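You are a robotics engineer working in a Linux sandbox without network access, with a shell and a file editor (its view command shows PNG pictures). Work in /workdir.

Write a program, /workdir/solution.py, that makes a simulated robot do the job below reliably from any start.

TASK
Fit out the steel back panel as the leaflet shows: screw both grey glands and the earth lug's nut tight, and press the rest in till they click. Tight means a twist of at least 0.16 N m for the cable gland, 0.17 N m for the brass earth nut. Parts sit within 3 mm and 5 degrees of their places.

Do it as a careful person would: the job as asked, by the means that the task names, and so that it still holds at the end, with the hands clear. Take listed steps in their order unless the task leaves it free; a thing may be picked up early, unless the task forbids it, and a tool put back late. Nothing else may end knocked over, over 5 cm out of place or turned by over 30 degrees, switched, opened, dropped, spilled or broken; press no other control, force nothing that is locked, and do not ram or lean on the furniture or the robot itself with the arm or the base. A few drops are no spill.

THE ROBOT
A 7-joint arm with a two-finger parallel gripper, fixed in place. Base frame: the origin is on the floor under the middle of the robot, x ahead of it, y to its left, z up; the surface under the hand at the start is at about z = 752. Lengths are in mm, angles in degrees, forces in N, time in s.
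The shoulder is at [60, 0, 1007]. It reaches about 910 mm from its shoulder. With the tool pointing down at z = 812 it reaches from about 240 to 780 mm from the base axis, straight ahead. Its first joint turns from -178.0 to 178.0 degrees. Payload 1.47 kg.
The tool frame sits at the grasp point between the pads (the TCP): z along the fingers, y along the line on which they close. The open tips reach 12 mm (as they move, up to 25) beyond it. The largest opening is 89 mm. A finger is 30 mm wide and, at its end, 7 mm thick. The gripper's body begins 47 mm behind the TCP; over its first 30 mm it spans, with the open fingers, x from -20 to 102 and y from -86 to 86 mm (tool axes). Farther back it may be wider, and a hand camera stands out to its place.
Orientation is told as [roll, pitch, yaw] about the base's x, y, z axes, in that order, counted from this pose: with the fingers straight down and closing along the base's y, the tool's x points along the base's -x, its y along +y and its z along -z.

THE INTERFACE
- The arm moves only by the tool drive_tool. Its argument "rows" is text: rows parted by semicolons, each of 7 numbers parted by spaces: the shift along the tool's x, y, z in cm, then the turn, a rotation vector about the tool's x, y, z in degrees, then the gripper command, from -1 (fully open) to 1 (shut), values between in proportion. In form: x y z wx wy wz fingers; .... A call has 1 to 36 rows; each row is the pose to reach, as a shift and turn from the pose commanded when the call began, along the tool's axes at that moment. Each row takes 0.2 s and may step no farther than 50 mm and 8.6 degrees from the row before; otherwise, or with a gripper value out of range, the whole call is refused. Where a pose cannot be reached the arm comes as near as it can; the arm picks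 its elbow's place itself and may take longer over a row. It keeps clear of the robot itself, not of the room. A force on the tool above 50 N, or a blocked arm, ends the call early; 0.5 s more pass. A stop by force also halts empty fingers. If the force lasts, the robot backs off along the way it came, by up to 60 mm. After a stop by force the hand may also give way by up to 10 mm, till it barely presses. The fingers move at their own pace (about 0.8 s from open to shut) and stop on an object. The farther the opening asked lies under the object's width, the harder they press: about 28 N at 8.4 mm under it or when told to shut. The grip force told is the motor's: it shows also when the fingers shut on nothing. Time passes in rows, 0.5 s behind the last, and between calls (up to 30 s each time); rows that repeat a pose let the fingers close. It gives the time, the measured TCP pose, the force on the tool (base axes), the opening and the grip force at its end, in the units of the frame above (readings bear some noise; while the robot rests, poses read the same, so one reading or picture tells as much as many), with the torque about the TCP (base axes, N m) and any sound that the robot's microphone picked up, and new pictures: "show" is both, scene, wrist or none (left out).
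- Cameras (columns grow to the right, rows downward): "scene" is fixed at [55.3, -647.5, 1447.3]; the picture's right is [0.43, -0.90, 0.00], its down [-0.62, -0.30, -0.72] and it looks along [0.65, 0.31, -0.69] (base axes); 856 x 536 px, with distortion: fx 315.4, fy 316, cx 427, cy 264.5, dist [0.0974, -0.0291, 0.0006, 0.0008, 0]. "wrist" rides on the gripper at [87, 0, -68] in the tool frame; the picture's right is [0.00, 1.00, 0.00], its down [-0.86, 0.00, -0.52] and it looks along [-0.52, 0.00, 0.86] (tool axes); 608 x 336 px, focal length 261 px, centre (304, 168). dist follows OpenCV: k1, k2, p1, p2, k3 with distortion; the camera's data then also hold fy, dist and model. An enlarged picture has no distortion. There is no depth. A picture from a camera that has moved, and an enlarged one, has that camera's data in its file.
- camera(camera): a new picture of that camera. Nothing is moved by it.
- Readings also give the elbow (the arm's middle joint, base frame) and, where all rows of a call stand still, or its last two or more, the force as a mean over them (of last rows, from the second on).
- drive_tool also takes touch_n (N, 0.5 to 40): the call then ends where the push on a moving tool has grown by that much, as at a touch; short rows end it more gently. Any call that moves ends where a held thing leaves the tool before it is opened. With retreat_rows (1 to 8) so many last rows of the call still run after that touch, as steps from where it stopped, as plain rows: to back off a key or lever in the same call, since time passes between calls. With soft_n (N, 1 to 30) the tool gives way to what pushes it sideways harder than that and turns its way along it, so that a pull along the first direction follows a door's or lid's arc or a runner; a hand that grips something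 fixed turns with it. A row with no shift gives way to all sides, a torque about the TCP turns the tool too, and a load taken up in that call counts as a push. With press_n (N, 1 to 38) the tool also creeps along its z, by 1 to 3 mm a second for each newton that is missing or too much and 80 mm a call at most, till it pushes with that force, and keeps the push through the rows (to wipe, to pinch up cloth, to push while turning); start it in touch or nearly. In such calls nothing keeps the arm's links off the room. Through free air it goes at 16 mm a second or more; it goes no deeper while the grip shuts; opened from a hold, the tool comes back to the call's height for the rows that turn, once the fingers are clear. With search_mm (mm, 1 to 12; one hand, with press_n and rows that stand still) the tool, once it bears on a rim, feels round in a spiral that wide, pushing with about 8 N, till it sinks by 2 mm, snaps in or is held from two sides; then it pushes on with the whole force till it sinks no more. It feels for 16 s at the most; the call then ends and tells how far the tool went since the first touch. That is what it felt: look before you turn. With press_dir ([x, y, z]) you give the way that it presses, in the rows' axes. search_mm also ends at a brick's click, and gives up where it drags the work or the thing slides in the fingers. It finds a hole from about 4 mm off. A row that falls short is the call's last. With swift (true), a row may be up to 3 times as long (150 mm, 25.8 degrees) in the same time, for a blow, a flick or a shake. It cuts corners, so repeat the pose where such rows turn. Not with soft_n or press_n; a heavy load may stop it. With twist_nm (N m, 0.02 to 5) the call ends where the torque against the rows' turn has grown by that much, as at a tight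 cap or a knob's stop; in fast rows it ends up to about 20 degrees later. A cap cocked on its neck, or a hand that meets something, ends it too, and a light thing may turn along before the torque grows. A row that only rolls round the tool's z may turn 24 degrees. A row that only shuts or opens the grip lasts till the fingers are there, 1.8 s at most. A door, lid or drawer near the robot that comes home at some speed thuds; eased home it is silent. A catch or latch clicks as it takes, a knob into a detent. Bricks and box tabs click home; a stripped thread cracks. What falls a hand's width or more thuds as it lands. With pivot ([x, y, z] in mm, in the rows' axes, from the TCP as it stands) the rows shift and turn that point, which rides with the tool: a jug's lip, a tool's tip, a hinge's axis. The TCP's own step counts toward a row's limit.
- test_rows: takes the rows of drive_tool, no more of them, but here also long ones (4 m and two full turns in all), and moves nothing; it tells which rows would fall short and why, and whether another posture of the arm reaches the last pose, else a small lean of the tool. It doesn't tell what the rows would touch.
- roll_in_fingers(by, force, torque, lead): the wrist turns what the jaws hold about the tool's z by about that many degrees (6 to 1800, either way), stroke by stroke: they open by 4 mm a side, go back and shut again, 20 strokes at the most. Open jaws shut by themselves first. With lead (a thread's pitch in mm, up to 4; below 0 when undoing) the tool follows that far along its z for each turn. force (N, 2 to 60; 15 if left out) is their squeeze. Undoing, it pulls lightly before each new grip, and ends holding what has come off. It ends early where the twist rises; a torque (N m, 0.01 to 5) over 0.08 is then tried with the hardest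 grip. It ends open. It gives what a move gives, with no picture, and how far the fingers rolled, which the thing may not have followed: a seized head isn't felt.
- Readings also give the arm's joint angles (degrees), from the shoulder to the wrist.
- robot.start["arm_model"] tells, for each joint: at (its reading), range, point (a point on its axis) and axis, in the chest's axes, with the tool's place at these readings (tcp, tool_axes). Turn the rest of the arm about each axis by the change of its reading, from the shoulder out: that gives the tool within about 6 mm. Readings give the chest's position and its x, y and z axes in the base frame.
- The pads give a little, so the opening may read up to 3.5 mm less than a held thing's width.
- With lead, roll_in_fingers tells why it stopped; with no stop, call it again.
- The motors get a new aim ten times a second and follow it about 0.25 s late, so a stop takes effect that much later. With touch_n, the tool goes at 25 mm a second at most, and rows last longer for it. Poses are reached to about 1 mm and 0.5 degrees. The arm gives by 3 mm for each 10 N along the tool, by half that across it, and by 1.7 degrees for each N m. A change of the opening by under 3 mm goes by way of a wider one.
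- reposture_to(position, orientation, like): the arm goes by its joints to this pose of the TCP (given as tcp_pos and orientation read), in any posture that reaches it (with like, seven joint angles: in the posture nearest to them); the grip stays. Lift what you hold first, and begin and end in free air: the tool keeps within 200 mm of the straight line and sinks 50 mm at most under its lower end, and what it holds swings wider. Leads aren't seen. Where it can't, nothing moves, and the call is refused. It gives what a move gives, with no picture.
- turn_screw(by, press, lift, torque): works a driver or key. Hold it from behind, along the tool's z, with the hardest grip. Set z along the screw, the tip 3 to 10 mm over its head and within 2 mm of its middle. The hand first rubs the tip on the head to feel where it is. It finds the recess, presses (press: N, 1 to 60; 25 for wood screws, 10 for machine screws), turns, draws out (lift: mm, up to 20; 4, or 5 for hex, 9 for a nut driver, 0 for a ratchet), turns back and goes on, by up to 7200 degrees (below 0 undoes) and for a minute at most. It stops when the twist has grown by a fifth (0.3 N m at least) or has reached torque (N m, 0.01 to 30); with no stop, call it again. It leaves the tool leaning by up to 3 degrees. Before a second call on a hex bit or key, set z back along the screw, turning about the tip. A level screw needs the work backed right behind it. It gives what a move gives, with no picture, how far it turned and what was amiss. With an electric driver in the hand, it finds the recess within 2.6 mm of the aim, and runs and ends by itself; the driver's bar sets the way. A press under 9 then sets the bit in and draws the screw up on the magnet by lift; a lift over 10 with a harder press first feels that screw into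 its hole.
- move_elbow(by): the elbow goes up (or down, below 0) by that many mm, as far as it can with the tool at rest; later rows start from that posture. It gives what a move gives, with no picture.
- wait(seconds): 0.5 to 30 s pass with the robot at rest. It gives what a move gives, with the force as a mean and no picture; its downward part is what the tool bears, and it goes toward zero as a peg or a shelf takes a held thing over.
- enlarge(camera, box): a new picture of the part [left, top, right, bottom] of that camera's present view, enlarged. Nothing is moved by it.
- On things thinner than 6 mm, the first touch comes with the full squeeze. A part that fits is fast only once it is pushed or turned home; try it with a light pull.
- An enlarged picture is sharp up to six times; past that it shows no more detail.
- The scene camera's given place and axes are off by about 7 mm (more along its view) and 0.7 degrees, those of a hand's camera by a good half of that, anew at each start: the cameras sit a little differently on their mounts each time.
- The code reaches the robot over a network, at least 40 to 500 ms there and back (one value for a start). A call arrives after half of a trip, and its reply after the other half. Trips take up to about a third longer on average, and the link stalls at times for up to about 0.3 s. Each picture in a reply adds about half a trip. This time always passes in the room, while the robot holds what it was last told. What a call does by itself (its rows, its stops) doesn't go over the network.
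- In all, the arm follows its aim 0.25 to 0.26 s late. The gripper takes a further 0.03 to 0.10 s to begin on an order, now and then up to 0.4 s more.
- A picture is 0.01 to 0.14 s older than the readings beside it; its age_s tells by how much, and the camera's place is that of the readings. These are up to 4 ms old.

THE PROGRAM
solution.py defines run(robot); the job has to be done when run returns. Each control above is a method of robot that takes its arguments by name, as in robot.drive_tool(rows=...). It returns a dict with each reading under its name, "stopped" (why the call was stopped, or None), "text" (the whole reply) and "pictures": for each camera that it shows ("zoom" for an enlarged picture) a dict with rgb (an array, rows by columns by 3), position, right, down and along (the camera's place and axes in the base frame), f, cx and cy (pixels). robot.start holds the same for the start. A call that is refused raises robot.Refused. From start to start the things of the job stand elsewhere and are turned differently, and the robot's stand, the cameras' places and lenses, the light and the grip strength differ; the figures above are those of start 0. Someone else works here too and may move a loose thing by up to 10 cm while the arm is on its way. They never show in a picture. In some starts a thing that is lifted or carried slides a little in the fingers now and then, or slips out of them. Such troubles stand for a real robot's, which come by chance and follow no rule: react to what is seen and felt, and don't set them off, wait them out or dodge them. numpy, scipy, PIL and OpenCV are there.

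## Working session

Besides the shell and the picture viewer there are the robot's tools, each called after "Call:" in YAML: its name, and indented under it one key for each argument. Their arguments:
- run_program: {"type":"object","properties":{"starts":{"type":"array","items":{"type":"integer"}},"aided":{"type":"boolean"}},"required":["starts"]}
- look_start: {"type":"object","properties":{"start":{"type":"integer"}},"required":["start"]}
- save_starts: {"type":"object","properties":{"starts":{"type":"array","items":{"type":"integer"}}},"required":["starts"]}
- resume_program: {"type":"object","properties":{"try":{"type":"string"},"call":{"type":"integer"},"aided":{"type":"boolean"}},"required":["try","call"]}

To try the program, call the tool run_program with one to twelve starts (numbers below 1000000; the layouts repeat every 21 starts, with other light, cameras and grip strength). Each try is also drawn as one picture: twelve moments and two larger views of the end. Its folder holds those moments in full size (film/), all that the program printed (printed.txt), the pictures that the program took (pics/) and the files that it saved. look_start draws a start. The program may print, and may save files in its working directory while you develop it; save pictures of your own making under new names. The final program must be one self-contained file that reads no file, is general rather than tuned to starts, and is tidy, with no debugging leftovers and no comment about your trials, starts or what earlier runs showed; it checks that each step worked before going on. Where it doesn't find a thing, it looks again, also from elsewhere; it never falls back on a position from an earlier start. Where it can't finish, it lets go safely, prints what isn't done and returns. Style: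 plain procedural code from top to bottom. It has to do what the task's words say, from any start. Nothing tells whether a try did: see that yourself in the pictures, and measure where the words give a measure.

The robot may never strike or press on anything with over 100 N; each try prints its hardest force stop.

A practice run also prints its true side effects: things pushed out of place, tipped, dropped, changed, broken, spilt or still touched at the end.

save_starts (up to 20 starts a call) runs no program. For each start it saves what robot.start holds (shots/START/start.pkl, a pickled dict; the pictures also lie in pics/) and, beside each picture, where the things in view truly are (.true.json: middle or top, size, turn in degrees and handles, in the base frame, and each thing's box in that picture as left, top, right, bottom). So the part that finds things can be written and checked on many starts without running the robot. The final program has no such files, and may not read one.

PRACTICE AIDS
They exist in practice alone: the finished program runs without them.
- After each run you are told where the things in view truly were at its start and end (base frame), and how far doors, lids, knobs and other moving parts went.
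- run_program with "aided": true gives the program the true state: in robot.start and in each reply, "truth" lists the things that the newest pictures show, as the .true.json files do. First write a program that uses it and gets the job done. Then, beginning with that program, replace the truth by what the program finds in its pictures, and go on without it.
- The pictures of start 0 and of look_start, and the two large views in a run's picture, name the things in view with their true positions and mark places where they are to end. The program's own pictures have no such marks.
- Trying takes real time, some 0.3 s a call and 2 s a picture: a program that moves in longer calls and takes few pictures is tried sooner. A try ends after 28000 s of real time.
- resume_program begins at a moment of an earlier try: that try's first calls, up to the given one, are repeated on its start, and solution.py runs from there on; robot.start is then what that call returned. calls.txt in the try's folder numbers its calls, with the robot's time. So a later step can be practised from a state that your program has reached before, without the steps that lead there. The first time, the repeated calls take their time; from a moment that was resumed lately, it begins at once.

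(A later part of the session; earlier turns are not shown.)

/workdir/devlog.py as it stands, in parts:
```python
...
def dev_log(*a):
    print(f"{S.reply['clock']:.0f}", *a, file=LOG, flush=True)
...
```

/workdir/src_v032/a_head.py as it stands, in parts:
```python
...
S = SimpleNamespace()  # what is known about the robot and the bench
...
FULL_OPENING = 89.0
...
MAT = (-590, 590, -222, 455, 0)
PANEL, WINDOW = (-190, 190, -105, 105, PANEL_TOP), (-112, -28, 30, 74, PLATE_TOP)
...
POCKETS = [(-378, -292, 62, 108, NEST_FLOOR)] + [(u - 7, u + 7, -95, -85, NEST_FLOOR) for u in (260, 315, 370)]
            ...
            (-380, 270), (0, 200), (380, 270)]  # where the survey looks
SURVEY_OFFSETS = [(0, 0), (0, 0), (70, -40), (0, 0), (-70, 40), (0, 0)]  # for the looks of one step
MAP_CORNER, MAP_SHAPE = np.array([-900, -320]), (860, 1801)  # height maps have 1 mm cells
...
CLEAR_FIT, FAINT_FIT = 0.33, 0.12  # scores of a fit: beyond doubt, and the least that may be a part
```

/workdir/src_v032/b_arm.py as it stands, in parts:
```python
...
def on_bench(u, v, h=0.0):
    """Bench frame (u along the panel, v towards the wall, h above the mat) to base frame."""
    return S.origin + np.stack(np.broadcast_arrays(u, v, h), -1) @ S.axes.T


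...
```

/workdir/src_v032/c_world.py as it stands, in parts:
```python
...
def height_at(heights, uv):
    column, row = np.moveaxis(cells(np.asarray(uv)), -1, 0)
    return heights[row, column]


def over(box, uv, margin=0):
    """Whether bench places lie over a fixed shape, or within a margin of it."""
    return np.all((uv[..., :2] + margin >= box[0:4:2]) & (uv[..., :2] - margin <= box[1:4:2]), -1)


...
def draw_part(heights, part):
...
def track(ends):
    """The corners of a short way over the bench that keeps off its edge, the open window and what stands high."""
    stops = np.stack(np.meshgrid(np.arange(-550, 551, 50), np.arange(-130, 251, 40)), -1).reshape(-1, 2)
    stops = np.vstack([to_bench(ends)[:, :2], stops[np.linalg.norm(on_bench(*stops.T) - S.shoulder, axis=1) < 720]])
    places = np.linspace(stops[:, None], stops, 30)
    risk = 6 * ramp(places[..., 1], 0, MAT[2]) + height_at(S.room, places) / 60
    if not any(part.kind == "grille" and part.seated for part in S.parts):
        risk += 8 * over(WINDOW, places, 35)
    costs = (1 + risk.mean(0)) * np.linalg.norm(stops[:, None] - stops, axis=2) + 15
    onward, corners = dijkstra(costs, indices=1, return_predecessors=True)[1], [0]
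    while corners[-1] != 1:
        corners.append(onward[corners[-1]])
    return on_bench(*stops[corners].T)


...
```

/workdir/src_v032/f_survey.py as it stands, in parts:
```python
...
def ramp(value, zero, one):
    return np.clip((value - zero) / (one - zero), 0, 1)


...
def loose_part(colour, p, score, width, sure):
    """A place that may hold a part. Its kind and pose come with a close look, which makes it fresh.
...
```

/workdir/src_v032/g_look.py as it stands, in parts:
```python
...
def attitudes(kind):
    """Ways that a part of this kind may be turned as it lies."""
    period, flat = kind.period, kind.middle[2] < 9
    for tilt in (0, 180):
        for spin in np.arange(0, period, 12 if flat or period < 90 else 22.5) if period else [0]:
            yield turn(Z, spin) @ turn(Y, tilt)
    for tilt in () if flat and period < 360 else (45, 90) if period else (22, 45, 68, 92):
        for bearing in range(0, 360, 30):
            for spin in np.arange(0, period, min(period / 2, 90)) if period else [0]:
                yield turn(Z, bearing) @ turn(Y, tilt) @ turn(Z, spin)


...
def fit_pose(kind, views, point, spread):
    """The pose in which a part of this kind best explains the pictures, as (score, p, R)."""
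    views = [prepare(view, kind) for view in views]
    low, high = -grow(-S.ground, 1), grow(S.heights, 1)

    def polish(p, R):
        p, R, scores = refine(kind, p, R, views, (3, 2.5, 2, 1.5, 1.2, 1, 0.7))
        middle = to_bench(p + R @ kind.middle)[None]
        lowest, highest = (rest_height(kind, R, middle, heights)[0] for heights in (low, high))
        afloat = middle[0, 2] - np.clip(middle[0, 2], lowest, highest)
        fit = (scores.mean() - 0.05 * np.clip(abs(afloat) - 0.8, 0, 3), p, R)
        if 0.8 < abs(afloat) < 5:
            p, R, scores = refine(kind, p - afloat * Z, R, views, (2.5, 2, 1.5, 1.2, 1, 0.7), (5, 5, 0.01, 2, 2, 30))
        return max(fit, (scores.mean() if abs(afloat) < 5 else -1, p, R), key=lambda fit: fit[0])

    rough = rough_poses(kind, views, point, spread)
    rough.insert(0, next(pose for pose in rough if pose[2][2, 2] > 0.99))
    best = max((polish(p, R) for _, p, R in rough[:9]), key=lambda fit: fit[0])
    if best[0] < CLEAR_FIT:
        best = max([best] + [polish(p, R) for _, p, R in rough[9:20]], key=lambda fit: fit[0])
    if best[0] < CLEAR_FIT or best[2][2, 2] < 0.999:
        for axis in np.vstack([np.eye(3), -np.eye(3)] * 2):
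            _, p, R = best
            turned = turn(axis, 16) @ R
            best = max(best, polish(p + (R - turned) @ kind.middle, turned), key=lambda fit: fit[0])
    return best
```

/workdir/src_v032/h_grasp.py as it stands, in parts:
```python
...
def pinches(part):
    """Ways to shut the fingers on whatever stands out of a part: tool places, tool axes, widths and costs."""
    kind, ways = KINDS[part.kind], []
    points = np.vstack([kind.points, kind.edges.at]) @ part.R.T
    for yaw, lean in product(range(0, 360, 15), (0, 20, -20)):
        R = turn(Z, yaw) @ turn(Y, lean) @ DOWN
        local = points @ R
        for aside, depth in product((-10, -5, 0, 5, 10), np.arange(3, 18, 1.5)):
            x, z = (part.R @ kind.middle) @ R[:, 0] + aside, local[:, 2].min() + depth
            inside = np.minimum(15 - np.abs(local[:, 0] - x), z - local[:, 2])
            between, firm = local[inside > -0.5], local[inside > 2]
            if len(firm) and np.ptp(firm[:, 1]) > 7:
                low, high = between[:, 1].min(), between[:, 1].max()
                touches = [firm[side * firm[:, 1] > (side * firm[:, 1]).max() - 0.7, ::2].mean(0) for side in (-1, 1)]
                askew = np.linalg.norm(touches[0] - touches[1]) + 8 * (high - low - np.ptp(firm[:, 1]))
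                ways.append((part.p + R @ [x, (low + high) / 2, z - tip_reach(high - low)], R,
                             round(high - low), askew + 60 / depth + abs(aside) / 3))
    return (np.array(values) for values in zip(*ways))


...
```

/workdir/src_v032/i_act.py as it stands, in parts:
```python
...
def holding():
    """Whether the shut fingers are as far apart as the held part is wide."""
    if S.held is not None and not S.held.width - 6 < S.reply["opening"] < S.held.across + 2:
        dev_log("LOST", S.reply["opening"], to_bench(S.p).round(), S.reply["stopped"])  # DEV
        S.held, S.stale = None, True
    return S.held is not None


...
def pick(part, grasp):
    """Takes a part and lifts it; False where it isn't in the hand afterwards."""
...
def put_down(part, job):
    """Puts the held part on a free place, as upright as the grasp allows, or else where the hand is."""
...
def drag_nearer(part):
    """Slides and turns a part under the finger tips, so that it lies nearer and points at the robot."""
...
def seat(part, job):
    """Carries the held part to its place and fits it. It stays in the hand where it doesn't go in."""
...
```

```bash
cd /workdir; cat src/i_act.py
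```

```text
# ---------------------------------------------------------------- looking at one part

def middle_of(part):
    return part.p + part.R @ KINDS[part.kind].middle if part.kind else part.p


def colours_from_afar(name):
    return ("brass", "green") if name == "lug" else (KINDS[name].colour,)


def may_be(part, name):
    if part.kind:
        return part.kind == name
    return part.colour in colours_from_afar(name) and (name != "grille" or part.width > 35)


def forget(part):
    S.parts = [other for other in S.parts if other is not part]


def picture_of(kind, p, R):
    """An enlarged picture of a part in a pose, ready for fitting."""
    return prepare(zoom_on(p + R @ kind.middle, 0.8 * kind.girth + 35), kind)


def inspect(part):
    """Finds a part's kind and pose from several sides; forgets it where none is there."""
    update_world(part)
    names = [name for name in KINDS if may_be(part, name)]
    point, spread = middle_of(part), (15, 15) if part.kind or part.width > 35 or "lug" in names else (7.5, 7.5)
    pocket = part.colour == "black" and not part.kind and over(POCKETS[0], to_bench(point))  # dark even when empty
    if pocket:
        u0, u1, v0, v1, _ = POCKETS[0]
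        point, spread = on_bench((u0 + u1) / 2, (v0 + v1) / 2, BOARD_TOP), (32, 12)
    span = 150 if pocket or "grille" in names else 85
    views, best = [], (-1,)
    set_fingers(FULL_OPENING if span > 100 else max(S.opening, 30))
    poses = viewpoints(point, 5)
    for batch in (poses[:3], poses[3:]):
        views += [zoom_on(point, span) for pose in batch if travel(*pose)]
        if len(views) > 1:
            best = max(((*fit_pose(KINDS[name], views, point, spread), name) for name in names), key=lambda fit: fit[0])
        if best[0] > CLEAR_FIT:
            break
    dev_inspect(part, best, views)  # DEV
    found = best[1] + best[2] @ KINDS[best[3]].middle if best[0] >= FAINT_FIT else None
    if found is None or any(other.seated and np.linalg.norm(middle_of(other) - found) < 8 for other in S.parts):
        S.stale |= part.sure and not pocket
        S.blanks.append(part)
        forget(part)
        return False
    part.steady = bool(part.kind) and np.linalg.norm(found - point) < 2
    part.score, part.p, part.R, part.kind = best
    part.solid = part.sure = part.fresh = True
    size = max(KINDS[part.kind].girth / 4, 14)
    S.parts = [other for other in S.parts
               if other is part or other.seated or np.linalg.norm(middle_of(other) - found) > size]
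    return True


def still_there(part):
    """Whether the camera sees a part where it was."""
    kind = KINDS[part.kind]
    view = picture_of(kind, part.p, part.R)
    p, _, (score,) = refine(kind, part.p, part.R, [view], (3, 2, 1.5, 1, 0.7), (3, 3, 0.2, 1, 1, 3))
    dev_log("last look", round(score, 2), (p - part.p).round(1))  # DEV
    return score > 0.4 * part.score and np.linalg.norm(p - part.p) < 2.2


def holding():
    """Whether the shut fingers are as far apart as the held part is wide."""
    if S.held is not None and not S.held.width - 6 < S.reply["opening"] < S.held.across + 2:
        dev_log("LOST", S.reply["opening"], to_bench(S.p).round(), S.reply["stopped"])  # DEV
        S.held, S.stale = None, True
    return S.held is not None


def measure_hold():
    """Looks how the part sits between the fingers, and takes it over where it has slid."""
    held, kind = S.held, KINDS[S.held.kind]
    p, R = S.p + S.R @ held.p, S.R @ held.R
    view, fits = picture_of(kind, p, R), []
    for along, down, pitch in SLIDES:
        turned = turn(S.R[:, 1], pitch) @ R
        start = p + (R - turned) @ kind.middle + S.R @ [along, 0, down]
        *pose, (score,) = refine(kind, start, turned, [view], (2.5, 2, 1.5, 1, 0.7, 0.7), (1.5, 0.3, 1.5, 1, 4, 1),
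                                 frame=S.R, resting=False)
        fits.append((score + 0.04 * (along == down == pitch == 0), *pose))
    score, seen_p, seen_R = max(fits, key=lambda fit: fit[0])
    slid = S.R.T @ (seen_p - p + (seen_R - R) @ kind.middle)
    pitch = Rotation.from_matrix(S.R.T @ seen_R @ R.T @ S.R).as_rotvec(degrees=True)[1]
    dev_hold(view, score, slid, pitch, seen_p, seen_R)  # DEV
    if score > FAINT_FIT and (np.linalg.norm(slid) > 2 or abs(pitch) > 5):
        turned = turn(Y, pitch * (abs(pitch) > 3)) @ held.R
        held.p, held.R = held.p + slid * [1, 0, 1] + (held.R - turned) @ kind.middle, turned


# ---------------------------------------------------------------- handling one part

def go_near(p, R, way, least):
    """Travels to the nearest pose in free air on a way out from a tool pose, with its load if it has one."""
    loaded = holding()
    for distance in least + np.array([0, 10, 20, 35, 55, 80]):
        arrived = headroom((p + distance * way)[None], R[None])[0] > 0 and travel(p + distance * way, R)
        if arrived or loaded != holding():
            return arrived and loaded == holding()
    return False


def creep_to(p, R, step, touch):
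    """Moves in short rows; False where the hand or its load touches something on the way."""
    return follow(line(S.aim, (S.aim[0] + p - S.p, R @ S.R.T @ S.aim[1]), step), touch_n=touch)


def lower_to_touch():
    creep_to(S.p - to_bench(S.p)[2] * Z, S.R, 1, 3)


def let_go(opening):
    """Opens the fingers and draws the hand back along them."""
    S.held = None
    set_fingers(opening)
    p, R = S.aim
    near = (p - 12 * R[:, 2], R)
    follow(line(S.aim, near, 4) + line(near, (p - STAND_OFF * R[:, 2], R), 17) + [(p - STAND_OFF * R[:, 2], R)])


def pick(part, grasp):
    """Takes a part and lifts it; False where it isn't in the hand afterwards."""
    p, R = grasp.pose
    part.fresh = False
    set_fingers(grasp.opening)
    if not go_near(p, R, -R[:, 2], STAND_OFF) or not (still_there(part) or part.steady):
        return False
    if creep_to(p - 28 * R[:, 2], R, 5, 4) and creep_to(p - 4 * R[:, 2], R, 2, 4) and creep_to(p, R, 1, 3):
        settle_at(p, R)
    dev_log("at grasp", (S.R.T @ (S.p - p)).round(1), S.reply["stopped"])  # DEV
    if np.linalg.norm(S.p - p) < 3.2:
        grasp.p = grasp.p + R.T @ (p - S.p) * [1, 0, 1]
        set_fingers(0)
        dev_log("gripped", S.reply["opening"], S.reply["grip_force"], S.reply["ft_force"])  # DEV
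        if grasp.width - 5 < S.reply["opening"] < grasp.across + 2:
            S.held = grasp
            forget(part)
            update_world()
            near = (S.aim[0] + 9 * Z, S.aim[1])
            follow(line(S.aim, near, 3) + line(near, (near[0] + 15 * Z, near[1]), 8))
            return holding()
    let_go(grasp.opening)
    return False


def put_down(part, job):
    """Puts the held part on a free place, as upright as the grasp allows, or else where the hand is."""
    pose = rest_pose(S.held, S.p, job, 1) or rest_pose(S.held, S.p, job, 4)
    if pose and go_near(*tool_at(*pose, S.held.p, S.held.R), Z, 20):
        measure_hold()
        p, R = tool_at(*pose, S.held.p, S.held.R)
        if creep_to(p + (S.held.fall + 6) * Z, R, 3, 4):
            creep_to(p - 1.5 * Z, R, 0.5, 2.5)
        dev_log("put", to_bench(pose[0]).round(), (S.p - p).round(1), S.reply["ft_force"], S.reply["stopped"] is not None)  # DEV
    elif holding():
        dev_log("PUT HERE", pose is None)  # DEV
        lower_to_touch()
    if holding():
        part.p, part.R = S.p + S.R @ S.held.p, S.R @ S.held.R
        S.parts.append(part)
        let_go(S.held.across + 6)


def drag_nearer(part):
    """Slides and turns a part under the finger tips, so that it lies nearer and points at the robot."""
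    update_world(part)
    kind, part.fresh = KINDS[part.kind], False
    points = (kind.points - kind.middle) @ part.R.T
    top = middle_of(part) + points[:, 2].max() * Z
    set_fingers(max(np.ptp(kind.points[:, 0]) - 30, 0))
    moves = []
    for way, spin in product(np.vstack([ring(length, 0, 16) for length in (15, 40, 70)]), (0, -20, 20, -40, 40)):
        shares = np.linspace(0.25, 1, 7)
        swept = to_bench(middle_of(part) + shares[:, None, None] * way + points @ turn(Z, -spin * shares))
        if (swept[..., 2] > height_at(S.grown[1], swept) - 2).all() and swept[..., 1].min() > MAT[2] + 10:
            out = (top + way - S.shoulder) * [1, 1, 0]
            moves.append((np.linalg.norm(out) - 150 * abs(unit(out) @ turn(Z, spin) @ part.R[:, 0]), way, spin))
    for (_, way, spin), lean in product(sorted(moves, key=lambda move: move[0])[:8], (25, 35, 45, 55)):
        R = turn(Z, azimuth(top) + 180 + spin * np.array([-0.7, 0.3])) @ turn(Y, lean) @ DOWN
        p = [top, top + way] - R @ [-15, 0, tip_reach(S.opening)]
        free = np.isfinite(crowding(p + 2 * Z, R, S.opening, S.opening))
        if (inverse(p, R)[1] & free).all() and go_near(p[0], R[0], Z, 15):
            if not creep_to(p[0] - 3 * Z, R[0], 1, 2):
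                end = (S.aim[0] + p[1] - p[0], R[1])
                follow(line(S.aim, end, 2.5), press_n=4, press_dir=(S.R.T @ -Z).tolist())
                dev_log("dragged", lean, spin, (way @ S.axes).round(), (S.p - p[1]).round(1), S.reply["ft_force"], dev_text())  # DEV
                part.R = turn(Z, spin) @ part.R
                part.p = top + way - points[:, 2].max() * Z - part.R @ kind.middle
            shift(30 * Z, 6)
            return


# ---------------------------------------------------------------- fitting one part
# p and R are the tool's pose with the held part seated.

def press(force, **search):
    """Presses straight down; with a search it feels round for the hole and ends with the push eased."""
    follow([S.aim] * 5, press_n=force, press_dir=(S.R.T @ -Z).tolist(), **search)
    dev_log("press", force, search.get("search_mm", 0), S.reply["ft_force"], dev_text())  # DEV
    push = np.array(S.reply["ft_force"])
    if search and push[2] > 4:
        follow([(S.aim[0] + push * [0.15, 0.15, 0.25], S.aim[1])] * 2)
        dev_log("eased", S.reply["ft_force"], dev_text())  # DEV


def clicked():
    """Whether the last sound was that of a catch taking."""
    return S.heard[-1:] == ["snap"]


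def click_in(job, p):
    """Presses the held part into its hole; tells whether it is in, clicked or not."""
    for search in (3, 6):
        press(14, search_mm=search)
        dev_log("depth", (S.p - p).round(1))  # DEV
        if clicked() or not holding() or S.p[2] - p[2] < job.rise - 1.2:
            return clicked() or holding()
    return False


def poke(job):
    """Presses a part that stands in its hole home with the shut finger tips."""
    set_fingers(0)
    p = job.p + (KINDS[job.kind].points[:, 2].max() + tip_reach(0)) * Z
    R = plumb(S.R)
    if creep_to(p + (job.rise + 3) * Z, R, 4, 4):
        creep_to(p, R, 1, 3)
    for force in (22, 34):
        if S.p[2] - p[2] < job.rise - 1 and not clicked():
            press(force)
    let_go(0)


def slip_on(job, p, R):
    """Lowers the lug's ring over the stud, trying round about where it lands on top."""
    for offset in np.vstack([[0, 0, 0], ring(1.1, 0, 6), ring(2.2, 0, 12)]):
        settle_at(p + offset + (job.rise + 1.5) * Z, R)
        creep_to(p + offset - 1 * Z, R, 0.6, 2)
        dev_log("lug", (offset @ S.axes).round(1), ((S.p - p) @ S.axes).round(1), S.reply["ft_force"])  # DEV
        if not holding():
            return False
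        if S.p[2] - p[2] < job.rise - 4:
            if S.p[2] - p[2] > 2:
                press(4)
            return True
        shift(2.5 * Z, 1.5)
    return False


def start_thread(job, p, R):
    """Lowers a gland or the nut till it rests on the first thread; tells whether it is in."""
    thread = job.turns * job.lead / 360
    creep_to(p, R, 0.5, 2.5)
    dev_log("lowered", (S.p - p).round(1), job.rise, S.reply["ft_force"])  # DEV
    if S.p[2] - p[2] > thread + (job.rise - thread) / 4 and holding():
        press(9, search_mm=3)
        dev_log("searched", (S.p - p).round(1))  # DEV
    return holding() and S.p[2] - p[2] < thread + (job.rise - thread) / 2


def roll(job, by, torque):
    """Turns a gland or the nut; tells how far the fingers went and why they stopped."""
    take(S.robot.roll_in_fingers(by=by, force=15, lead=np.sign(by) * job.lead, torque=torque))
    dev_log("roll", to_bench(S.p).round(1), dev_text())  # DEV
    S.held, S.opening = None, S.reply["opening"]
    return abs(S.reply["fingers rolled"]), S.reply["stopped"] or ""


def over_thread(job, left):
    """The tool's pose for turning a gland or the nut that has so many degrees left to go."""
    hold = KINDS[job.kind].holds[0]
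    return job.p + (hold.low + 2 + tip_reach(hold.width) + max(left, 0) * job.lead / 360) * Z, plumb(job.axes)


def tighten(job, left):
    """Screws a gland or the nut down by the degrees left and pulls it up.

    False where it falls out, or where it jams early; then it is undone again.
    """
    for _ in range(5):
        p = over_thread(job, left)[0]
        if np.linalg.norm(S.p - p) > 1.8 or angle(S.R[:, 2], -Z) > 2:
            dev_log("recentre", (S.p - p).round(1))  # DEV
            set_fingers(max(S.opening, job.opening))
            settle_at(p, plumb(S.R))
        rolled, why = roll(job, 1800, job.torque)
        left -= rolled
        if "nothing" in why:
            return False
        if "twist" in why or left < -900:
            break
    if left < 0.3 * job.turns:
        roll(job, 80, 1.15 * job.torque)
        return True
    for _ in range(2):
        if "off its thread" in roll(job, -min((job.turns - left) / 2 + 180, 1000), 0.5)[1]:
            break
    return False


def looks_seated(job, R):
    """Whether the camera sees a part in a job's place, at its full depth."""
    kind = KINDS[job.kind]
    view = picture_of(kind, job.p, R)
    fits = [refine(kind, job.p + up * Z, R @ turn(Z, spin), [view], (2.5, 2, 1.5, 1, 0.7), (0.5, 0.5, 3, 2, 2, 10))
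            for up in (0, 4) for spin in ((0, 20, 40) if job.kind == "gland" else (0,))]
    p, _, (score,) = max(fits, key=lambda fit: fit[2][0])
    dev_seated(job, score, p - job.p, view, _)  # DEV
    return score > FAINT_FIT and abs(p[2] - job.p[2]) < 2.8


def seat(part, job):
    """Carries the held part to its place and fits it. It stays in the hand where it doesn't go in."""
    held = S.held
    pose = seat_pose(job, held, 2)
    if pose is None or not go_near(*tool_at(*pose, held.p, held.R), Z, job.rise + 14):
        return
    measure_hold()
    p, R = tool_at(*pose, held.p, held.R)
    if angle(R[:, 2], -Z) > 15 or np.isinf(crowding(p[None] + 2 * Z, R[None], held.width, held.width + 7)[0]):
        return
    S.heard, inside = [], False
    job.axes, job.opening = R, (held.across if job.lead else held.width) + 7
    if creep_to(p + (job.rise + 3) * Z, R, 3, 4):
        settle_at(p + (job.rise + 1.5) * Z, R)
        inside = start_thread(job, p, R) if job.lead else slip_on(job, p, R) if job.kind == "lug" else click_in(job, p)
    if not inside:
        shift((job.rise + 14) * Z, 5)
        return
    home = not job.lead or tighten(job, job.turns)
    let_go(job.opening)
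    if not job.lead and job.kind != "lug":
        if not clicked():
            poke(job)
        home = clicked()
    part.p, part.R = pose
    S.parts.append(part)
    part.seated = home and (looks_seated(job, pose[1]) or inspect(part) and np.linalg.norm(part.p - job.p) < 2.5)
    dev_log("DONE" if part.seated else "NOT DONE", job.kind, S.heard)  # DEV


# ---------------------------------------------------------------- the lug's direction

def come_down_to(p, R, opening):
    """Brings the open fingers down round a fitted part; False where they don't get there."""
    set_fingers(opening)
    if go_near(p, R, Z, 25) and creep_to(p + 4 * Z, R, 2, 4) and creep_to(p, R, 1, 3):
        settle_at(p, R)
    return np.linalg.norm(S.p - p) < 2.5


def lug_turn(lug):
    """By how many degrees the camera sees the lug turned round its stud; None where it isn't made out."""
    kind, stud = KINDS["lug"], lug.p + S.axes @ LUG_EYE
    update_world(next(part for part in S.parts if part.kind == "lug" and part.seated))
    views = [picture_of(kind, lug.p, S.axes) for pose in viewpoints(lug.p + 5 * Z, 2, slants=(28, 42)) if travel(*pose)]
    if not views:
        return None
    fits = [refine(kind, stud - R @ LUG_EYE, R, views, (2.5, 2, 1.5, 1, 0.7), (1, 1, 0.3, 1, 1, 10))
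            for R in S.axes @ turn(Z, np.arange(-48, 49, 6))]
    _, R, scores = max(fits, key=lambda fit: fit[2].mean())
    u, v, _ = R[:, 0] @ S.axes
    dev_lug(np.degrees(np.arctan2(v, u)), scores, views, _, R, fits)  # DEV
    return np.degrees(np.arctan2(v, u)) if scores.mean() > FAINT_FIT else None


def swing_lug(lug, turned):
    """Takes the lug by its tail and swings it round the stud to its place."""
    stud, tail = lug.p + S.axes @ LUG_EYE, S.axes @ ([6, 0, tip_reach(12) + 2] - LUG_EYE)
    poses = [(stud + spin @ tail, spin @ plumb(lug.axes)) for spin in turn(Z, np.linspace(turned, 0, 12))]
    if come_down_to(*poses[0], lug.opening + 2):
        set_fingers(0)
        follow(poses + poses[-1:])
    dev_log("swung", S.reply["ft_force"], S.reply["opening"])  # DEV
    let_go(lug.opening)


def align_lug(lug, nut=None):
    """Sees to it that the lug's tail points the right way. A nut that is on is slackened for that."""
    turned = lug_turn(lug)
    for _ in range(3):
        if turned is None or abs(turned) < 2.5:
            break
        if nut and come_down_to(*over_thread(nut, 0), nut.opening):
            roll(nut, -SLACK, 0.5)
            let_go(nut.opening)
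            turned = lug_turn(lug) or turned
        swing_lug(lug, turned)
        if nut:
            if not (come_down_to(*over_thread(nut, SLACK), nut.opening) and tighten(nut, SLACK)):
                return False
            let_go(nut.opening)
        turned = lug_turn(lug)
    return turned is not None and abs(turned) < 4.5
```

```bash
cd /workdir; cat src/j_job.py; cat devlog.py; cat x_drop.py
```

```text
# ---------------------------------------------------------------- the job

def list_jobs():
    """The leaflet's steps: which part goes where, and how far above its seat (rise) it first meets its place.

    axes and opening are the hand's as it fits the part.
    """
    jobs = []
    for name, u, v in PLACES:
        kind = KINDS[name]
        lead, torque, turns = THREADS.get(name, (0, 0, 0))
        h = PANEL_TOP + {"lug": 0, "nut": LUG_SHEET}.get(name, -kind.seat)
        rise = STUD_TOP - h if name in ("lug", "nut") else kind.seat
        jobs.append(SimpleNamespace(kind=name, p=on_bench(u, v, h), rise=rise, lead=lead, torque=torque, turns=turns,
                                    axes=None, opening=None, done=False))
    return jobs


def survey(colour, offset):
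    """Looks over the whole bench for loose parts; what is new since the first look may be of the colour given."""
    set_fingers(FULL_OPENING)
    views = overview(np.add(STATIONS, offset))
    S.balance = white_balance(views)
    maps = [colours(view) for view in views]
    S.furnished = S.furnished or place_furniture(views, maps)
    spots = spot_parts(views, maps)
    S.parts = [part for part in S.parts if part.seated]
    if not any(part.kind == "lug" for part in S.parts):
        u0, u1, v0, v1, h = LUG_REST
        spots.append(loose_part("brass", on_bench((u0 + u1) / 2, (v0 + v1) / 2, h + 4), 1.0, 40, S.first is None))
    if S.first is None:
        S.first = (views, [deepcopy(spot) for spot in spots if spot.solid])
    else:
        spots += spot_changes(S.first[0], views, S.first[1] + S.parts + [spot for spot in spots if spot.solid], colour)
    for spot in spots:
        blanks = sum(np.linalg.norm(spot.p - middle_of(old)) < 12 for old in S.blanks if old.colour == spot.colour)
        if blanks:
            spot.score, spot.solid, spot.sure = min(spot.score, 0.3) * (blanks < 2 or spot.score > 0.8), False, False
    S.parts += spots
    S.stale = False
    update_world()
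    dev_survey()  # DEV
    for spot in spots:
        if spot.solid and over(PANEL, to_bench(spot.p)) and any(spot is part for part in S.parts):
            inspect(spot)


def find(name):
    """A loose part of a kind whose pose has just been measured; None where the bench needs a new look."""
    while not S.stale:
        likely = [one for one in S.parts if may_be(one, name) and not one.seated and (one.kind or one.score > 0.2)]
        if not likely:
            break
        part = max(likely, key=lambda one: (one.fresh, bool(one.kind), name == "grille" and one.width > 48, one.score))
        if (part.fresh or inspect(part)) and part.kind == name:
            return part
    return None


def neighbours(part):
    """The loose parts that may be in the way of the hand at a part, the nearest first."""
    def room(other):
        return np.linalg.norm(middle_of(other) - middle_of(part)) - (other.width + part.width) / 2

    loose = [other for other in S.parts if other is not part and other.solid and not other.seated]
    return sorted((other for other in loose if room(other) < 50), key=room)


def choose_grasp(part, job):
    """A grasp of a part, if need be after a close look at its neighbours; None where there is none."""
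    update_world(part)
    grasp = plan_grasp(part, job)
    unknown = [other for other in neighbours(part) if not other.kind]
    if unknown and grasp is None:
        for other in unknown:
            inspect(other)
        update_world(part)
        grasp = plan_grasp(part, job)
    for skew in SKEWS:
        grasp = grasp or plan_grasp(part, None, skew)
    dev_grasp(part, grasp)  # DEV
    return grasp


def do(job):
    """Finds a part for a job, rights it or clears the way to it where need be, and fits it."""
    offsets, stuck = list(SURVEY_OFFSETS), 0
    for attempt in range(20):
        S.stale |= attempt in (7, 14)  # something may have been misjudged
        if S.stale and offsets:
            survey(colours_from_afar(job.kind)[0], offsets.pop(0))
        if S.stale or stuck > 7:
            break
        part = find(job.kind)
        if part is None:
            S.stale = True
            continue
        grasp, wanted = choose_grasp(part, job), part
        for other in neighbours(wanted):
            if grasp is None and (other.fresh or inspect(other)):
                part, grasp = other, choose_grasp(other, None)
        if grasp is None:
            stuck += 1
            part, grasp = wanted, plan_pinch(wanted) if stuck % 3 else None
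        if grasp is None:
            drag_nearer(wanted)
        elif pick(part, grasp):
            if grasp.direct:
                seat(part, job)
            if part.seated:
                return True
            if holding():
                put_down(part, job if part is wanted else None)
    return False


def do_all(jobs):
    """Does the jobs in their order, till one can't be done."""
    lug = next(job for job in jobs if job.kind == "lug")
    for job in jobs:
        job.done = do(job)
        if not job.done:
            return
        if job.kind in ("lug", "nut"):
            lug.done = align_lug(lug, None if job is lug else job)


def run(robot):
    start = robot.start
    S.robot, S.opening, S.held, S.heard = robot, FULL_OPENING, None, []
    S.shoulder = start["chest position"] + start["arm_model"]["point"][0] @ np.array(start["chest axes"])
    S.mount, S.dice = np.zeros(6), np.random.default_rng(0)
    S.parts, S.blanks = [], []  # what lies on the bench, and the places that proved empty
    S.first, S.stale = None, True  # the first survey, and whether a new one is due
    S.ground, S.furnished = draw_ground(), False
    S.furniture = np.float32(map_places(np.array([0, 140]), 0)[1] > 0) * LEAFLET_SIZE[2]  # till it has been seen
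    take(start)
    update_world()
    if not locate_panel():
        print("Nothing is done: the panel was not found.")
        return
    dev_start()  # DEV
    jobs = list_jobs()
    jobs = dev_jobs(jobs)  # DEV
    try:
        do_all(jobs)
    except robot.Refused as refusal:
        print(f"A move was refused: {refusal}")
    if holding():
        lower_to_touch()
        let_go(S.held.opening)
    shift(60 * Z)
    dev_end()  # DEV
    left = [job.kind for job in jobs if not job.done]
    print("Not done: " + ", ".join(left) if left else "The panel is fitted out.")


import pickle, time, os
LOG = open("log.txt", "w")
def dev_log(*a):
    print(f"{S.reply['clock']:.0f}", *a, file=LOG, flush=True)
def dev_text():
    keep = [l[:90] for l in S.reply["text"].splitlines() if l.split(":")[0].split(" ")[0] in ("heard", "stopped", "the", "fingers", "strokes")]
    return keep
def dev_truth(point, name=None):
    T = getattr(S, "dev_truth", [])
    T = [t for t in T if np.linalg.norm(t["centre"] - point) < 30]
    if not T: return "no truth"
    t = min(T, key=lambda t: np.linalg.norm(t["centre"] - point))
    return f"truth {t['name']} e{(point - t['centre']).round(1)} t{t['tilt']}"
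_zoom = zoom
def zoom(times, pixel):
    half = np.array([WIDTH, HEIGHT]) / 2 / np.clip(times, 1, 6)
    middle = np.clip(pixel, half, [WIDTH, HEIGHT] - half)
    box = [int(round(edge)) for edge in np.r_[middle - half, middle + half]]
    r = S.robot.enlarge(camera="wrist", box=box)
    S.dev_truth = r.get("truth") or []
    return corrected(r["pictures"]["zoom"], S.mount)
def dev_overlay(view, kind, p, R, tag, size=240):
    at, ac, w, b = visible_edges(kind, p, R, view.at); c = project(view, p + R @ kind.middle)
    px = project(view, at); half = max(np.abs(px - c).max() * 1.4, 40); k = size / 2 / half
    im = cv2.warpAffine(view.rgb, np.float32([[k, 0, size / 2 - k * c[0]], [0, k, size / 2 - k * c[1]]]), (size, size), flags=cv2.INTER_CUBIC)
    if kind.colour == "black": im = (255 * (im / 255.) ** .6).astype(np.uint8)
    for q, bb in zip(px, b): cv2.circle(im, tuple(((q - c) * k * 16 + size * 8).astype(int)), 12, (255, 0, 255) if bb else (255, 160, 0), -1, cv2.LINE_AA, 4)
    cv2.putText(im, f"{S.reply['clock']:.0f} {tag}", (3, 14), 0, .45, (255, 255, 0), 1)
    S.dev_n = getattr(S, "dev_n", 0) + 1
    cv2.imwrite(f"ov_{S.dev_n:03d}_{tag.split()[0]}.jpg", im[..., ::-1])
def dev_inspect(part, best, views):
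    if best[0] == -1: return dev_log("inspect: no views", part.colour, to_bench(part.p).round())
    k = KINDS[best[3]]; m = best[1] + best[2] @ k.middle
    dev_log("inspect", part.colour, f"{part.score:.2f} ->", best[3], f"{best[0]:.2f}", to_bench(m).round(1), f"t{angle(best[2][:, 2], Z):.0f}", len(views), dev_truth(m))
    if best[0] < 0.45:
        for v in views: dev_overlay(v, k, best[1], best[2], f"insp {best[3]} {best[0]:.2f}")
def dev_hold(view, score, slid, pitch, p, R):
    k = KINDS[S.held.kind]
    dev_log("hold", f"{score:.2f}", slid.round(1), round(pitch, 1), dev_truth(p + R @ k.middle))
    dev_overlay(view, k, p, R, f"hold {score:.2f} {slid[0]:.1f} {slid[2]:.1f} {pitch:.0f}")
    pickle.dump((view.given, S.mount, S.balance, S.held, S.p, S.R, S.dev_truth), open(f"hold_{S.dev_n:03d}.pkl", "wb"))
def dev_seated(job, score, off, view, R):
    k = KINDS[job.kind]
    dev_log("seated?", job.kind, f"{score:.2f}", off.round(1), dev_truth(job.p + S.axes @ k.middle))
    dev_overlay(view, k, job.p + off, R, f"seat {score:.2f} {off[2]:.1f}")
def dev_grasp(part, g):
    dev_log("--- grasp", part.kind, None if g is None else f"direct {g.direct} lean {angle(g.R[:, 2], -Z):.0f} tool {angle(g.pose[1][:, 2], -Z):.0f} x {(g.p + g.R @ KINDS[g.kind].middle)[0]:.0f} open {g.opening:.0f} rest {angle(g.up, Z):.0f}")
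def dev_start():
    dev_log("origin", S.origin.round(2), "mount", S.mount.round(2), "yaw", round(bench_yaw(), 2))
def dev_survey():
    dev_log("SURVEY", " ".join(f"{p.colour}:{p.score:.2f}/{p.width:.0f}@{to_bench(p.p)[0]:.0f},{to_bench(p.p)[1]:.0f}" for p in S.parts if p.score > 0.2 and not p.seated))
def dev_jobs(jobs):
    return jobs
def dev_end():
    dev_log("heard", S.heard, "cpu", round(time.process_time()))

def dev_cal(views):
    keep = (S.mount, S.origin, S.axes)
    miss = calibrate(views); seen = [len(hole_pixels(corrected(v.given, S.mount), 5)) for v in views]
    dev_log("cal", round(miss, 3), seen, S.mount.round(2), S.origin.round(1))
    if miss > 0.3: pickle.dump(([v.given for v in views], keep), open(f"cal_{S.reply['clock']:.0f}.pkl", "wb"))
    S.mount, S.origin, S.axes = keep

def dev_lug(turned, scores, views, p, R, fits):
    T = [t for t in S.dev_truth if "lug" in t["name"]]
    dev_log("LUG", round(turned, 1), scores.round(2), [(t["yaw"] - bench_yaw() + 270 + 180) % 360 - 180 for t in T],
            "others", sorted({(round(float(f[2].mean()), 2), round(float(np.degrees(np.arctan2(*(f[1][:, 0] @ S.axes)[1::-1]))))) for f in fits})[::-1][:4])
    for v in views: dev_overlay(v, KINDS["lug"], p, R, f"lug {turned:.1f}")

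DROP = SimpleNamespace(rng=None, due=False, chance=0.6)
_travel = travel
def travel(p, R):
    if S.held is not None and DROP.due:
        (goal,), (reachable,) = inverse(p, R)
        poses = low_way(p, R, goal) if reachable else []
        if len(poses) > 7:
            DROP.due = False
            k = int(DROP.rng.integers(1, len(poses) - 4))
            first = max(k - 20, 0)
            follow(poses[:first])
            p0, R0 = S.aim
            batch = poses[first:k + 4]
            rows = [np.r_[R0.T @ (a - p0) / 10, Rotation.from_matrix(R0.T @ b).as_rotvec(degrees=True),
                          1 if n + first < k else 1 - 2 * (S.held.across + 9) / FULL_OPENING] for n, (a, b) in enumerate(batch)]
            take(S.robot.drive_tool(rows="; ".join(" ".join(f"{v:.4f}" for v in row) for row in rows)), batch[-1])
            dev_log("DROP", S.held.kind, to_bench(poses[k][0]).round(), "tilt", round(angle((poses[k][1] @ S.held.R)[:, 2], Z)))
            S.opening = S.held.across + 9
            shift(50 * Z, 15)
            set_fingers(0)
            return False
    return _travel(p, R)

def do_all(jobs):
    DROP.rng = np.random.default_rng(int(abs(S.robot.start["tcp_pos"][0] * 1000 + S.origin[1] * 37)))
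    lug = next(job for job in jobs if job.kind == "lug")
    for job in jobs:
        DROP.due = DROP.rng.random() < DROP.chance or job is lug
        job.done = do(job)
        if not job.done:
            dev_log("JOB FAILED", job.kind)
            if holding():
                lower_to_touch()
                let_go(S.held.opening)
        if job.kind in ("lug", "nut") and lug.done:
            lug.done = align_lug(lug, None if job is lug else job)
```

```bash
cd /workdir; python3 - <<'EOF'
import re
def sub(path, old, new):
    s = open(path).read()
    assert s.count(old) == 1, (path, old, s.count(old))
    open(path, "w").write(s.replace(old, new))

sub("src/c_world.py", '''    """The corners of a short way over the bench that keeps off its edge, the open window and what stands high."""''',
    '''    """The corners of a short way over the bench that keeps off its edge, its hollows and what stands high."""''')
sub("src/c_world.py", '''    risk = 6 * ramp(places[..., 1], 0, MAT[2]) + height_at(S.room, places) / 60
    if not any(part.kind == "grille" and part.seated for part in S.parts):
        risk += 8 * over(WINDOW, places, 35)
''', '''    beside = height_at(ndimage.maximum_filter(S.furniture, 221), places)  # within the hand's span
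    risk = (6 * ramp(places[..., 1], 0, MAT[2]) + 8 * over(WINDOW, places, 35) + 3 * over(POCKETS[0], places, 25)
            + height_at(S.room, places) / 60 + 4 * ramp(beside, 80, 240))
''')
sub("src/g_look.py", "else (22, 45, 68, 92):", "else (22, 45, 68, 92, 135):")
sub("src/g_look.py", '''    rough.insert(0, next(pose for pose in rough if pose[2][2, 2] > 0.99))
    best = max((polish(p, R) for _, p, R in rough[:9]), key=lambda fit: fit[0])
    if best[0] < CLEAR_FIT:
        best = max([best] + [polish(p, R) for _, p, R in rough[9:20]], key=lambda fit: fit[0])
''', '''    of_each_tilt = {round(pose[2][2, 2], 2): k for k, pose in reversed(list(enumerate(rough)))}
    first = {*range(8), *of_each_tilt.values()}
    best = max((polish(*rough[k][1:]) for k in first), key=lambda fit: fit[0])
    if best[0] < CLEAR_FIT:
        best = max([best] + [polish(*rough[k][1:]) for k in set(range(20)) - first], key=lambda fit: fit[0])
''')
sub("src/h_grasp.py", "if len(firm) and np.ptp(firm[:, 1]) > 7:", "if len(firm) and np.ptp(firm[:, 1]) > 7 and np.ptp(between[:, 1]) < FULL_OPENING - 12:")
sub("src/a_head.py", '''SURVEY_OFFSETS = ''', '''NOOKS = [(-98, 52), (-70, 52), (-42, 52), (-335, 85)]  # too dark for the survey: the grille's top and the pocket
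SURVEY_OFFSETS = ''')
sub("src/j_job.py", '''    S.parts += spots
    S.stale = False
''', '''    if any(offset):
        spots += [loose_part(colour, on_bench(*uv, height_at(S.ground, uv) + 8), 0.21, 40, False) for uv in NOOKS]
    S.parts += spots
    S.stale = False
''')
sub("src/i_act.py", '''    dev_log("DONE" if part.seated''', '''    if part.seated and job.kind == "grille":  # other parts may come to lie on it
        draw_part(S.ground, part)
    dev_log("DONE" if part.seated''')
sub("src/j_job.py", "offsets, stuck = list(SURVEY_OFFSETS), 0", "offsets, stuck, missed = list(SURVEY_OFFSETS), 0, 0")
sub("src/j_job.py", '''        if grasp is None:
            stuck += 1
''', '''        if grasp is None or missed > 1:
            stuck += 1
''')
sub("src/j_job.py", '''        if grasp is None:
            drag_nearer(wanted)
        elif pick(part, grasp):
            if grasp.direct:
                seat(part, job)
            if part.seated:
                return True
            if holding():
                put_down(part, job if part is wanted else None)
''', '''        if grasp is None:
            drag_nearer(wanted)
        missed = missed + 1 if grasp and not pick(part, grasp) else 0
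        if holding() and grasp.direct:
            seat(part, job)
        if part.seated:
            return True
        if holding():
            put_down(part, job if part is wanted else None)
''')
EOF
cat t_all.py t_low.py dev.py; ls runs; ls runs/032* | head -30; nproc; free -g
```

```text
import pickle,sys
from t_fit import *
for k in sys.argv[1:]:
    out=run(int(k))
    pickle.dump([{a:(b if a!='views' else [v.given for v in b]) for a,b in o.items()} for o in out]+[dict(mount=S.mount,origin=S.origin,axes=S.axes,balance=S.balance)],open(f'viz/fit{k}.pkl','wb'))
    E=np.array([o['e'] for o in out if 'none' not in o['s'] and o['tt']['tilt']==0]); print(k,'mean e',np.median(E,0).round(1))
    for o in out:
        if 'none' in o['s'] or 'WRONG' in o['s'] or o['tt']['tilt']>0 or o['sc']<0.38 or np.abs(o['e']-np.median(E,0)).max()>1.5 or (M.angle(o['R'][:,2],M.Z)>3): print('  ',o['s'])
import sys
ks=[int(a) for a in sys.argv[1:]]; sys.argv=sys.argv[:1]
from t_plan import *
G=dev.G; none=[]
_st=G['steer']
def st(*a):
    G['lastq']=_st(*a); G['lastp']=a[1].copy(); return G['lastq']
G['steer']=st
G['dev_log']=lambda *a: none.append(a) if a[0]=='NO LOW WAY' else None
def carry(tag,a,b):
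    S.aim=a; S.p,S.R=a; q=M.inverse(*a)[0][0]; S.reply={'joint angles':q,'opening':S.held.width}
    for d in (0,10,20,35,55,80):
        if M.headroom((b[0]+d*M.Z)[None],b[1][None])[0]>0: break
    goal,ok=M.inverse(b[0]+d*M.Z,b[1]); t=time.time()
    rows=M.low_way(b[0]+d*M.Z,b[1],goal[0])
    if not rows:
        print(tag,'NO LOW WAY',none[-1][1:]); way=G['lastq']; p,R=M.forward(way)[:2]; print('  qs',way[::6].round().astype(int).tolist(),np.abs(p-G['lastp']).max().round(1))
        print('  q',q.round(),goal[0].round(),'\n  head',M.headroom(p,R).round()[::2],'\n  arm',M.arm_clear(way)[::2]*1, '\n  uvh',M.to_bench(p)[::5].round().astype(int).tolist()); return
    P=np.array([r[0] for r in rows]); R=np.array([r[1] for r in rows]); K=M.KINDS[S.held.kind]
    load=S.held.p+K.points@S.held.R.T
    over=M.gap(P,R,load,S.exact); B=M.to_bench(P)
    WAYS.append((B,S.held.kind))
    if over.max()>70: print(tag,'HIGH',B[::5].round().astype(int).tolist())
    ALL.append((len(rows),over.min(),over.mean(),over.max(),M.headroom(P,R)[2:].min(),np.linalg.norm(np.diff(P,axis=0),axis=1).max(),B[:,1].min()-min(B[0,1],B[-1,1]),np.abs(np.diff(G['lastq'],axis=0))[:,:6].max()))
ALL=[];WAYS=[]
for k in ks:
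    setup(k)
    for kind,u,v in JOBS:
        K=M.KINDS[kind]; job=N(kind=kind,p=M.on_bench(u,v,30-K.seat if kind!='nut' else 31.2))
        c=[p for p in S.parts if p.kind==kind and not p.seated]
        if not c: continue
        part=c[0]
        for it in range(4):
            S.held=None; M.update_world(part); g=M.plan_grasp(part,job)
            if g is None: break
            S.parts=[p for p in S.parts if p is not part]; M.update_world(); S.held=g
            pose=M.seat_pose(job,g,2) if g.direct else M.rest_pose(g,part.p,job)
            p,R=M.tool_at(*pose,g.p,g.R)
            carry(f'{k} {kind}',(g.pose[0]+24*M.Z,g.pose[1]),(p+(22 if g.direct else 20)*M.Z,R))
            S.parts.append(part)
            if g.direct: break
            part.p,part.R=pose
        part.p,part.R,part.seated=job.p,S.axes,True
A=np.array(ALL); np.set_printoptions(suppress=True,precision=1)
print(len(A),'rows, min/mean/max over, headroom, step, v dip, cpu'); print(A.min(0)); print(A.mean(0)); print(A.max(0))
import cv2
im=cv2.cvtColor(np.uint8(np.clip(S.ground*4,0,255)),cv2.COLOR_GRAY2BGR)
for B,kind in WAYS: cv2.polylines(im,[M.cells(B)],False,(0,0,255) if kind in('gland','grommet','clip') else (0,200,0),1)
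cv2.imwrite('viz/m.png',im[700:50:-1,280:1520])
import pickle,glob,json,sys,re
from types import SimpleNamespace
G={"dev_log":lambda *a:None}
def load(files=('a_head','b_arm','c_world','d_camera','e_parts','f_survey','g_look','h_grasp','i_act','j_job')):
    import os
    for f in files:
        if os.path.exists(f'/workdir/src/{f}.py'): exec(compile(open(f'/workdir/src/{f}.py').read(),f,'exec'),G)
    return SimpleNamespace(**G)
def setup(M,d):
    import numpy as np
    S=M.S; S.mount,S.origin,S.axes=d['mount'],d['origin'],d['axes']
    S.robot=SimpleNamespace(start=d['start'])
    S.shoulder=np.array(d['start']['chest position'])+np.array(d['start']['arm_model']['point'][0])@np.array(d['start']['chest axes'])
    return [M.corrected(p,S.mount) for p in d['views']]
def survey(M,k):
    f=sorted(glob.glob(f'/workdir/runs/*_start{k}/survey.pkl'))[-1]
    d=pickle.load(open(f,'rb')); return setup(M,d)
def truth(k):
    L=[]
    for c in ('scene','wrist'):
        for t in json.load(open(f'/workdir/shots/{k%21}/pics/000_{c}.true.json'))['things']:
            if not any(t['name']==o['name'] and t['centre']==o['centre'] for o in L): L.append(t)
    return L
002_start1
003_start0
004_start0
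005_start0
006_start0
007_start0
008_start0
009_start0
010_start0
011_start0
012_start0
013_start0
014_start0
014_start21
015_start0
015_start8
016_start0
016_start1
016_start2
016_start3
016_start4
016_start5
016_start6
016_start7
016_start8
016_start9
017_start10
017_start11
017_start12
017_start13
017_start14
017_start15
017_start16
017_start17
017_start18
017_start19
018_start0
018_start13
019_start12
019_start14
019_start16
019_start18
019_start19
019_start3
019_start4
019_start9
020_start0
021_start14
021_start18
021_start3
021_start4
021_start9
022_start0
022_start1
022_start14
022_start2
022_start5
022_start6
022_start7
022_start9
023_start0
023_start10
023_start11
023_start13
023_start2
023_start5
023_start6
023_start8
024_start1
024_start24
024_start25
024_start33
024_start36
024_start38
024_start7
024_start9
025_start0
025_start1
025_start2
025_start5
025_start6
025_start7
025_start8
025_start9
026_start0
026_start1
026_start2
026_start5
026_start6
026_start7
026_start8
026_start9
027_start0
027_start1
027_start2
027_start5
027_start6
027_start7
027_start8
027_start9
028_start20
028_start22
028_start23
028_start26
028_start27
028_start28
028_start29
028_start30
029_start31
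029_start32
029_start34
029_start35
029_start37
029_start39
029_start40
029_start41
030_start20
030_start30
030_start32
030_start42
030_start45
030_start46
030_start54
030_start57
031_start43
031_start44
031_start47
031_start48
031_start49
031_start50
031_start51
031_start53
032_start0
032_start10
032_start12
032_start14
032_start20
032_start3
032_start4
032_start6
runs/032_start0:
calls.txt
film.png
hold_001.pkl
hold_002.pkl
hold_003.pkl
hold_008.pkl
hold_010.pkl
hold_012.pkl
hold_013.pkl
hold_014.pkl
hold_016.pkl
hold_018.pkl
hold_020.pkl
hold_021.pkl
hold_023.pkl
hold_025.pkl
hold_027.pkl
hold_028.pkl
hold_030.pkl
hold_032.pkl
hold_033.pkl
hold_057.pkl
hold_058.pkl
hold_059.pkl
hold_060.pkl
hold_069.pkl
hold_071.pkl
hold_072.pkl
hold_074.pkl
2
               total        used        free      shared  buff/cache   available
Mem:               3           0           3           0           0           3
Swap:              0           0           0
```

```bash
cd /workdir; python3 - <<'EOF'
def sub(path, old, new):
    s = open(path).read()
    assert s.count(old) == 1, (path, old, s.count(old))
    open(path, "w").write(s.replace(old, new))
sub("src/j_job.py", '''        if grasp is None:
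            drag_nearer(wanted)
        missed = missed + 1 if grasp and not pick(part, grasp) else 0
        if holding() and grasp.direct:
            seat(part, job)
        if part.seated:
            return True
        if holding():
            put_down(part, job if part is wanted else None)
''', '''        if grasp is None:
            missed = 0
            drag_nearer(wanted)
        elif pick(part, grasp):
            missed = 0
            if grasp.direct:
                seat(part, job)
            if part.seated:
                return True
            if holding():
                put_down(part, job if part is wanted else None)
        else:
            missed += 1
''')
EOF
ls runs/017_start11 runs/016_start0; cat t_fit.py; ls viz | head -40
```

```text
runs/016_start0:
calls.txt
film.png
printed.txt
solution.py
survey.pkl

runs/017_start11:
calls.txt
close.pkl
film.png
printed.txt
solution.py
survey.pkl
import dev,numpy as np,cv2,pickle,sys,glob,time
from v_close import close,M,S
S.ground=M.draw_ground(); S.furniture=0*S.ground; S.parts=[]; M.update_world()
NAME={'gland':'gland','grommet':'grommet','clip':'clip','grille':'grille','green lamp':'green','red lamp':'red','lug':'lug','nut':'nut','buffer':'buffer'}
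def overlay(view,kind,p,R,size=250,span=None):
    at,ac,w,b=M.visible_edges(kind,p,R,view.at); c=M.project(view,p+R@kind.middle)
    px=M.project(view,at); half=span or max(np.abs(px-c).max()*1.25,40); k=size/2/half
    A=np.float32([[k,0,size/2-k*c[0]],[0,k,size/2-k*c[1]]]); im=cv2.warpAffine(view.rgb,A,(size,size),flags=cv2.INTER_CUBIC)
    if kind.colour=='black': im=(255*(im/255.)**.6).astype(np.uint8)
    for q,bb in zip(px,b): cv2.circle(im,tuple(((q-c)*k*16+size*8).astype(int)),14,(255,0,255) if bb else (255,160,0),-1,cv2.LINE_AA,4)
    return im
def run(k,sel=None):
    V,C=close(k); S.balance=M.white_balance(V); T=dev.truth(k); out=[]
    for i,c in enumerate(C):
        if sel and not(str(i) in sel or c['colour'] in sel) or len(c['views'])<2: continue
        views=[M.corrected(v,S.mount) for v in c['views']]; t=time.time(); res=[]
        for n,kind in M.KINDS.items():
            if kind.colour==c['colour'].replace('lug','sleeve') and (n!='grille' or c['width']>45):
                b=M.to_bench(c['p']); pocket=-385<b[0]<-285 and 55<b[1]<115 and n=='buffer'
                res.append((*M.fit_pose(kind,views,M.on_bench(-335,85,15) if pocket else c['p'],(32,12) if pocket else (15,15) if n in('grille','lug') else (7.5,7.5)),n))
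        res.sort(key=lambda r:-r[0]); sc,p,R,n=res[0]; kind=M.KINDS[n]; mid=p+R@kind.middle
        TT=T+[x for x in (c['truth'] or []) if 'nut' in x['name']]
        tt=min(TT,key=lambda x:np.linalg.norm(x['centre']-mid)); e=mid-tt['centre']
        s=f"{k}:{i} {n} {sc:.2f}"+''.join(f' ({r[3]} {r[0]:.2f})' for r in res[1:])+f" tilt {M.angle(R[:,2],M.Z):.0f}"
        if np.linalg.norm(e)<30:
            s+=f"/{tt['tilt']} e {e.round(1)}"
            if kind.period and tt['tilt']<5: s+=f" yaw {(np.degrees(np.arctan2(R[1,0],R[0,0]))-tt['yaw']+kind.period/2)%kind.period-kind.period/2:.1f}"
            if NAME[n] not in tt['name']: s+=' WRONG'
        else: s+=' none'
        out.append(dict(s=s,n=n,p=p,R=R,sc=sc,views=views,tt=tt,e=e,t=time.time()-t))
    return out
if __name__=='__main__':
    ims=[]
    for a in sys.argv[1:]:
        k,_,sel=a.partition(':')
        for o in run(int(k),sel.split(',') if sel else None):
            print(o['s'],f"{o['t']:.0f}s"); row=np.hstack([overlay(v,M.KINDS[o['n']],o['p'],o['R']) for v in o['views']]+[np.zeros((250,250,3),np.uint8)]*(3-len(o['views'])))
            cv2.putText(row,o['s'][:24],(3,14),0,.5,(255,255,0),1); ims.append(row)
    ims=ims[:12]
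    while len(ims)%2: ims.append(ims[0]*0)
    cv2.imwrite('viz/m.png',np.vstack([np.hstack(ims[i:i+2]) for i in range(0,len(ims),2)])[...,::-1])
a.png
a.txt
b.png
b.txt
boards.npy
final.py
fit11.pkl
fit12.pkl
fit13.pkl
fit15.pkl
fit16.pkl
fit17.pkl
fit19.pkl
m.png
m_scene_0.png
m_scene_12.png
m_scene_18.png
m_scene_6.png
m_wrist_0.png
m_wrist_12.png
p1.txt
p2.txt
s0.png
s1.png
```

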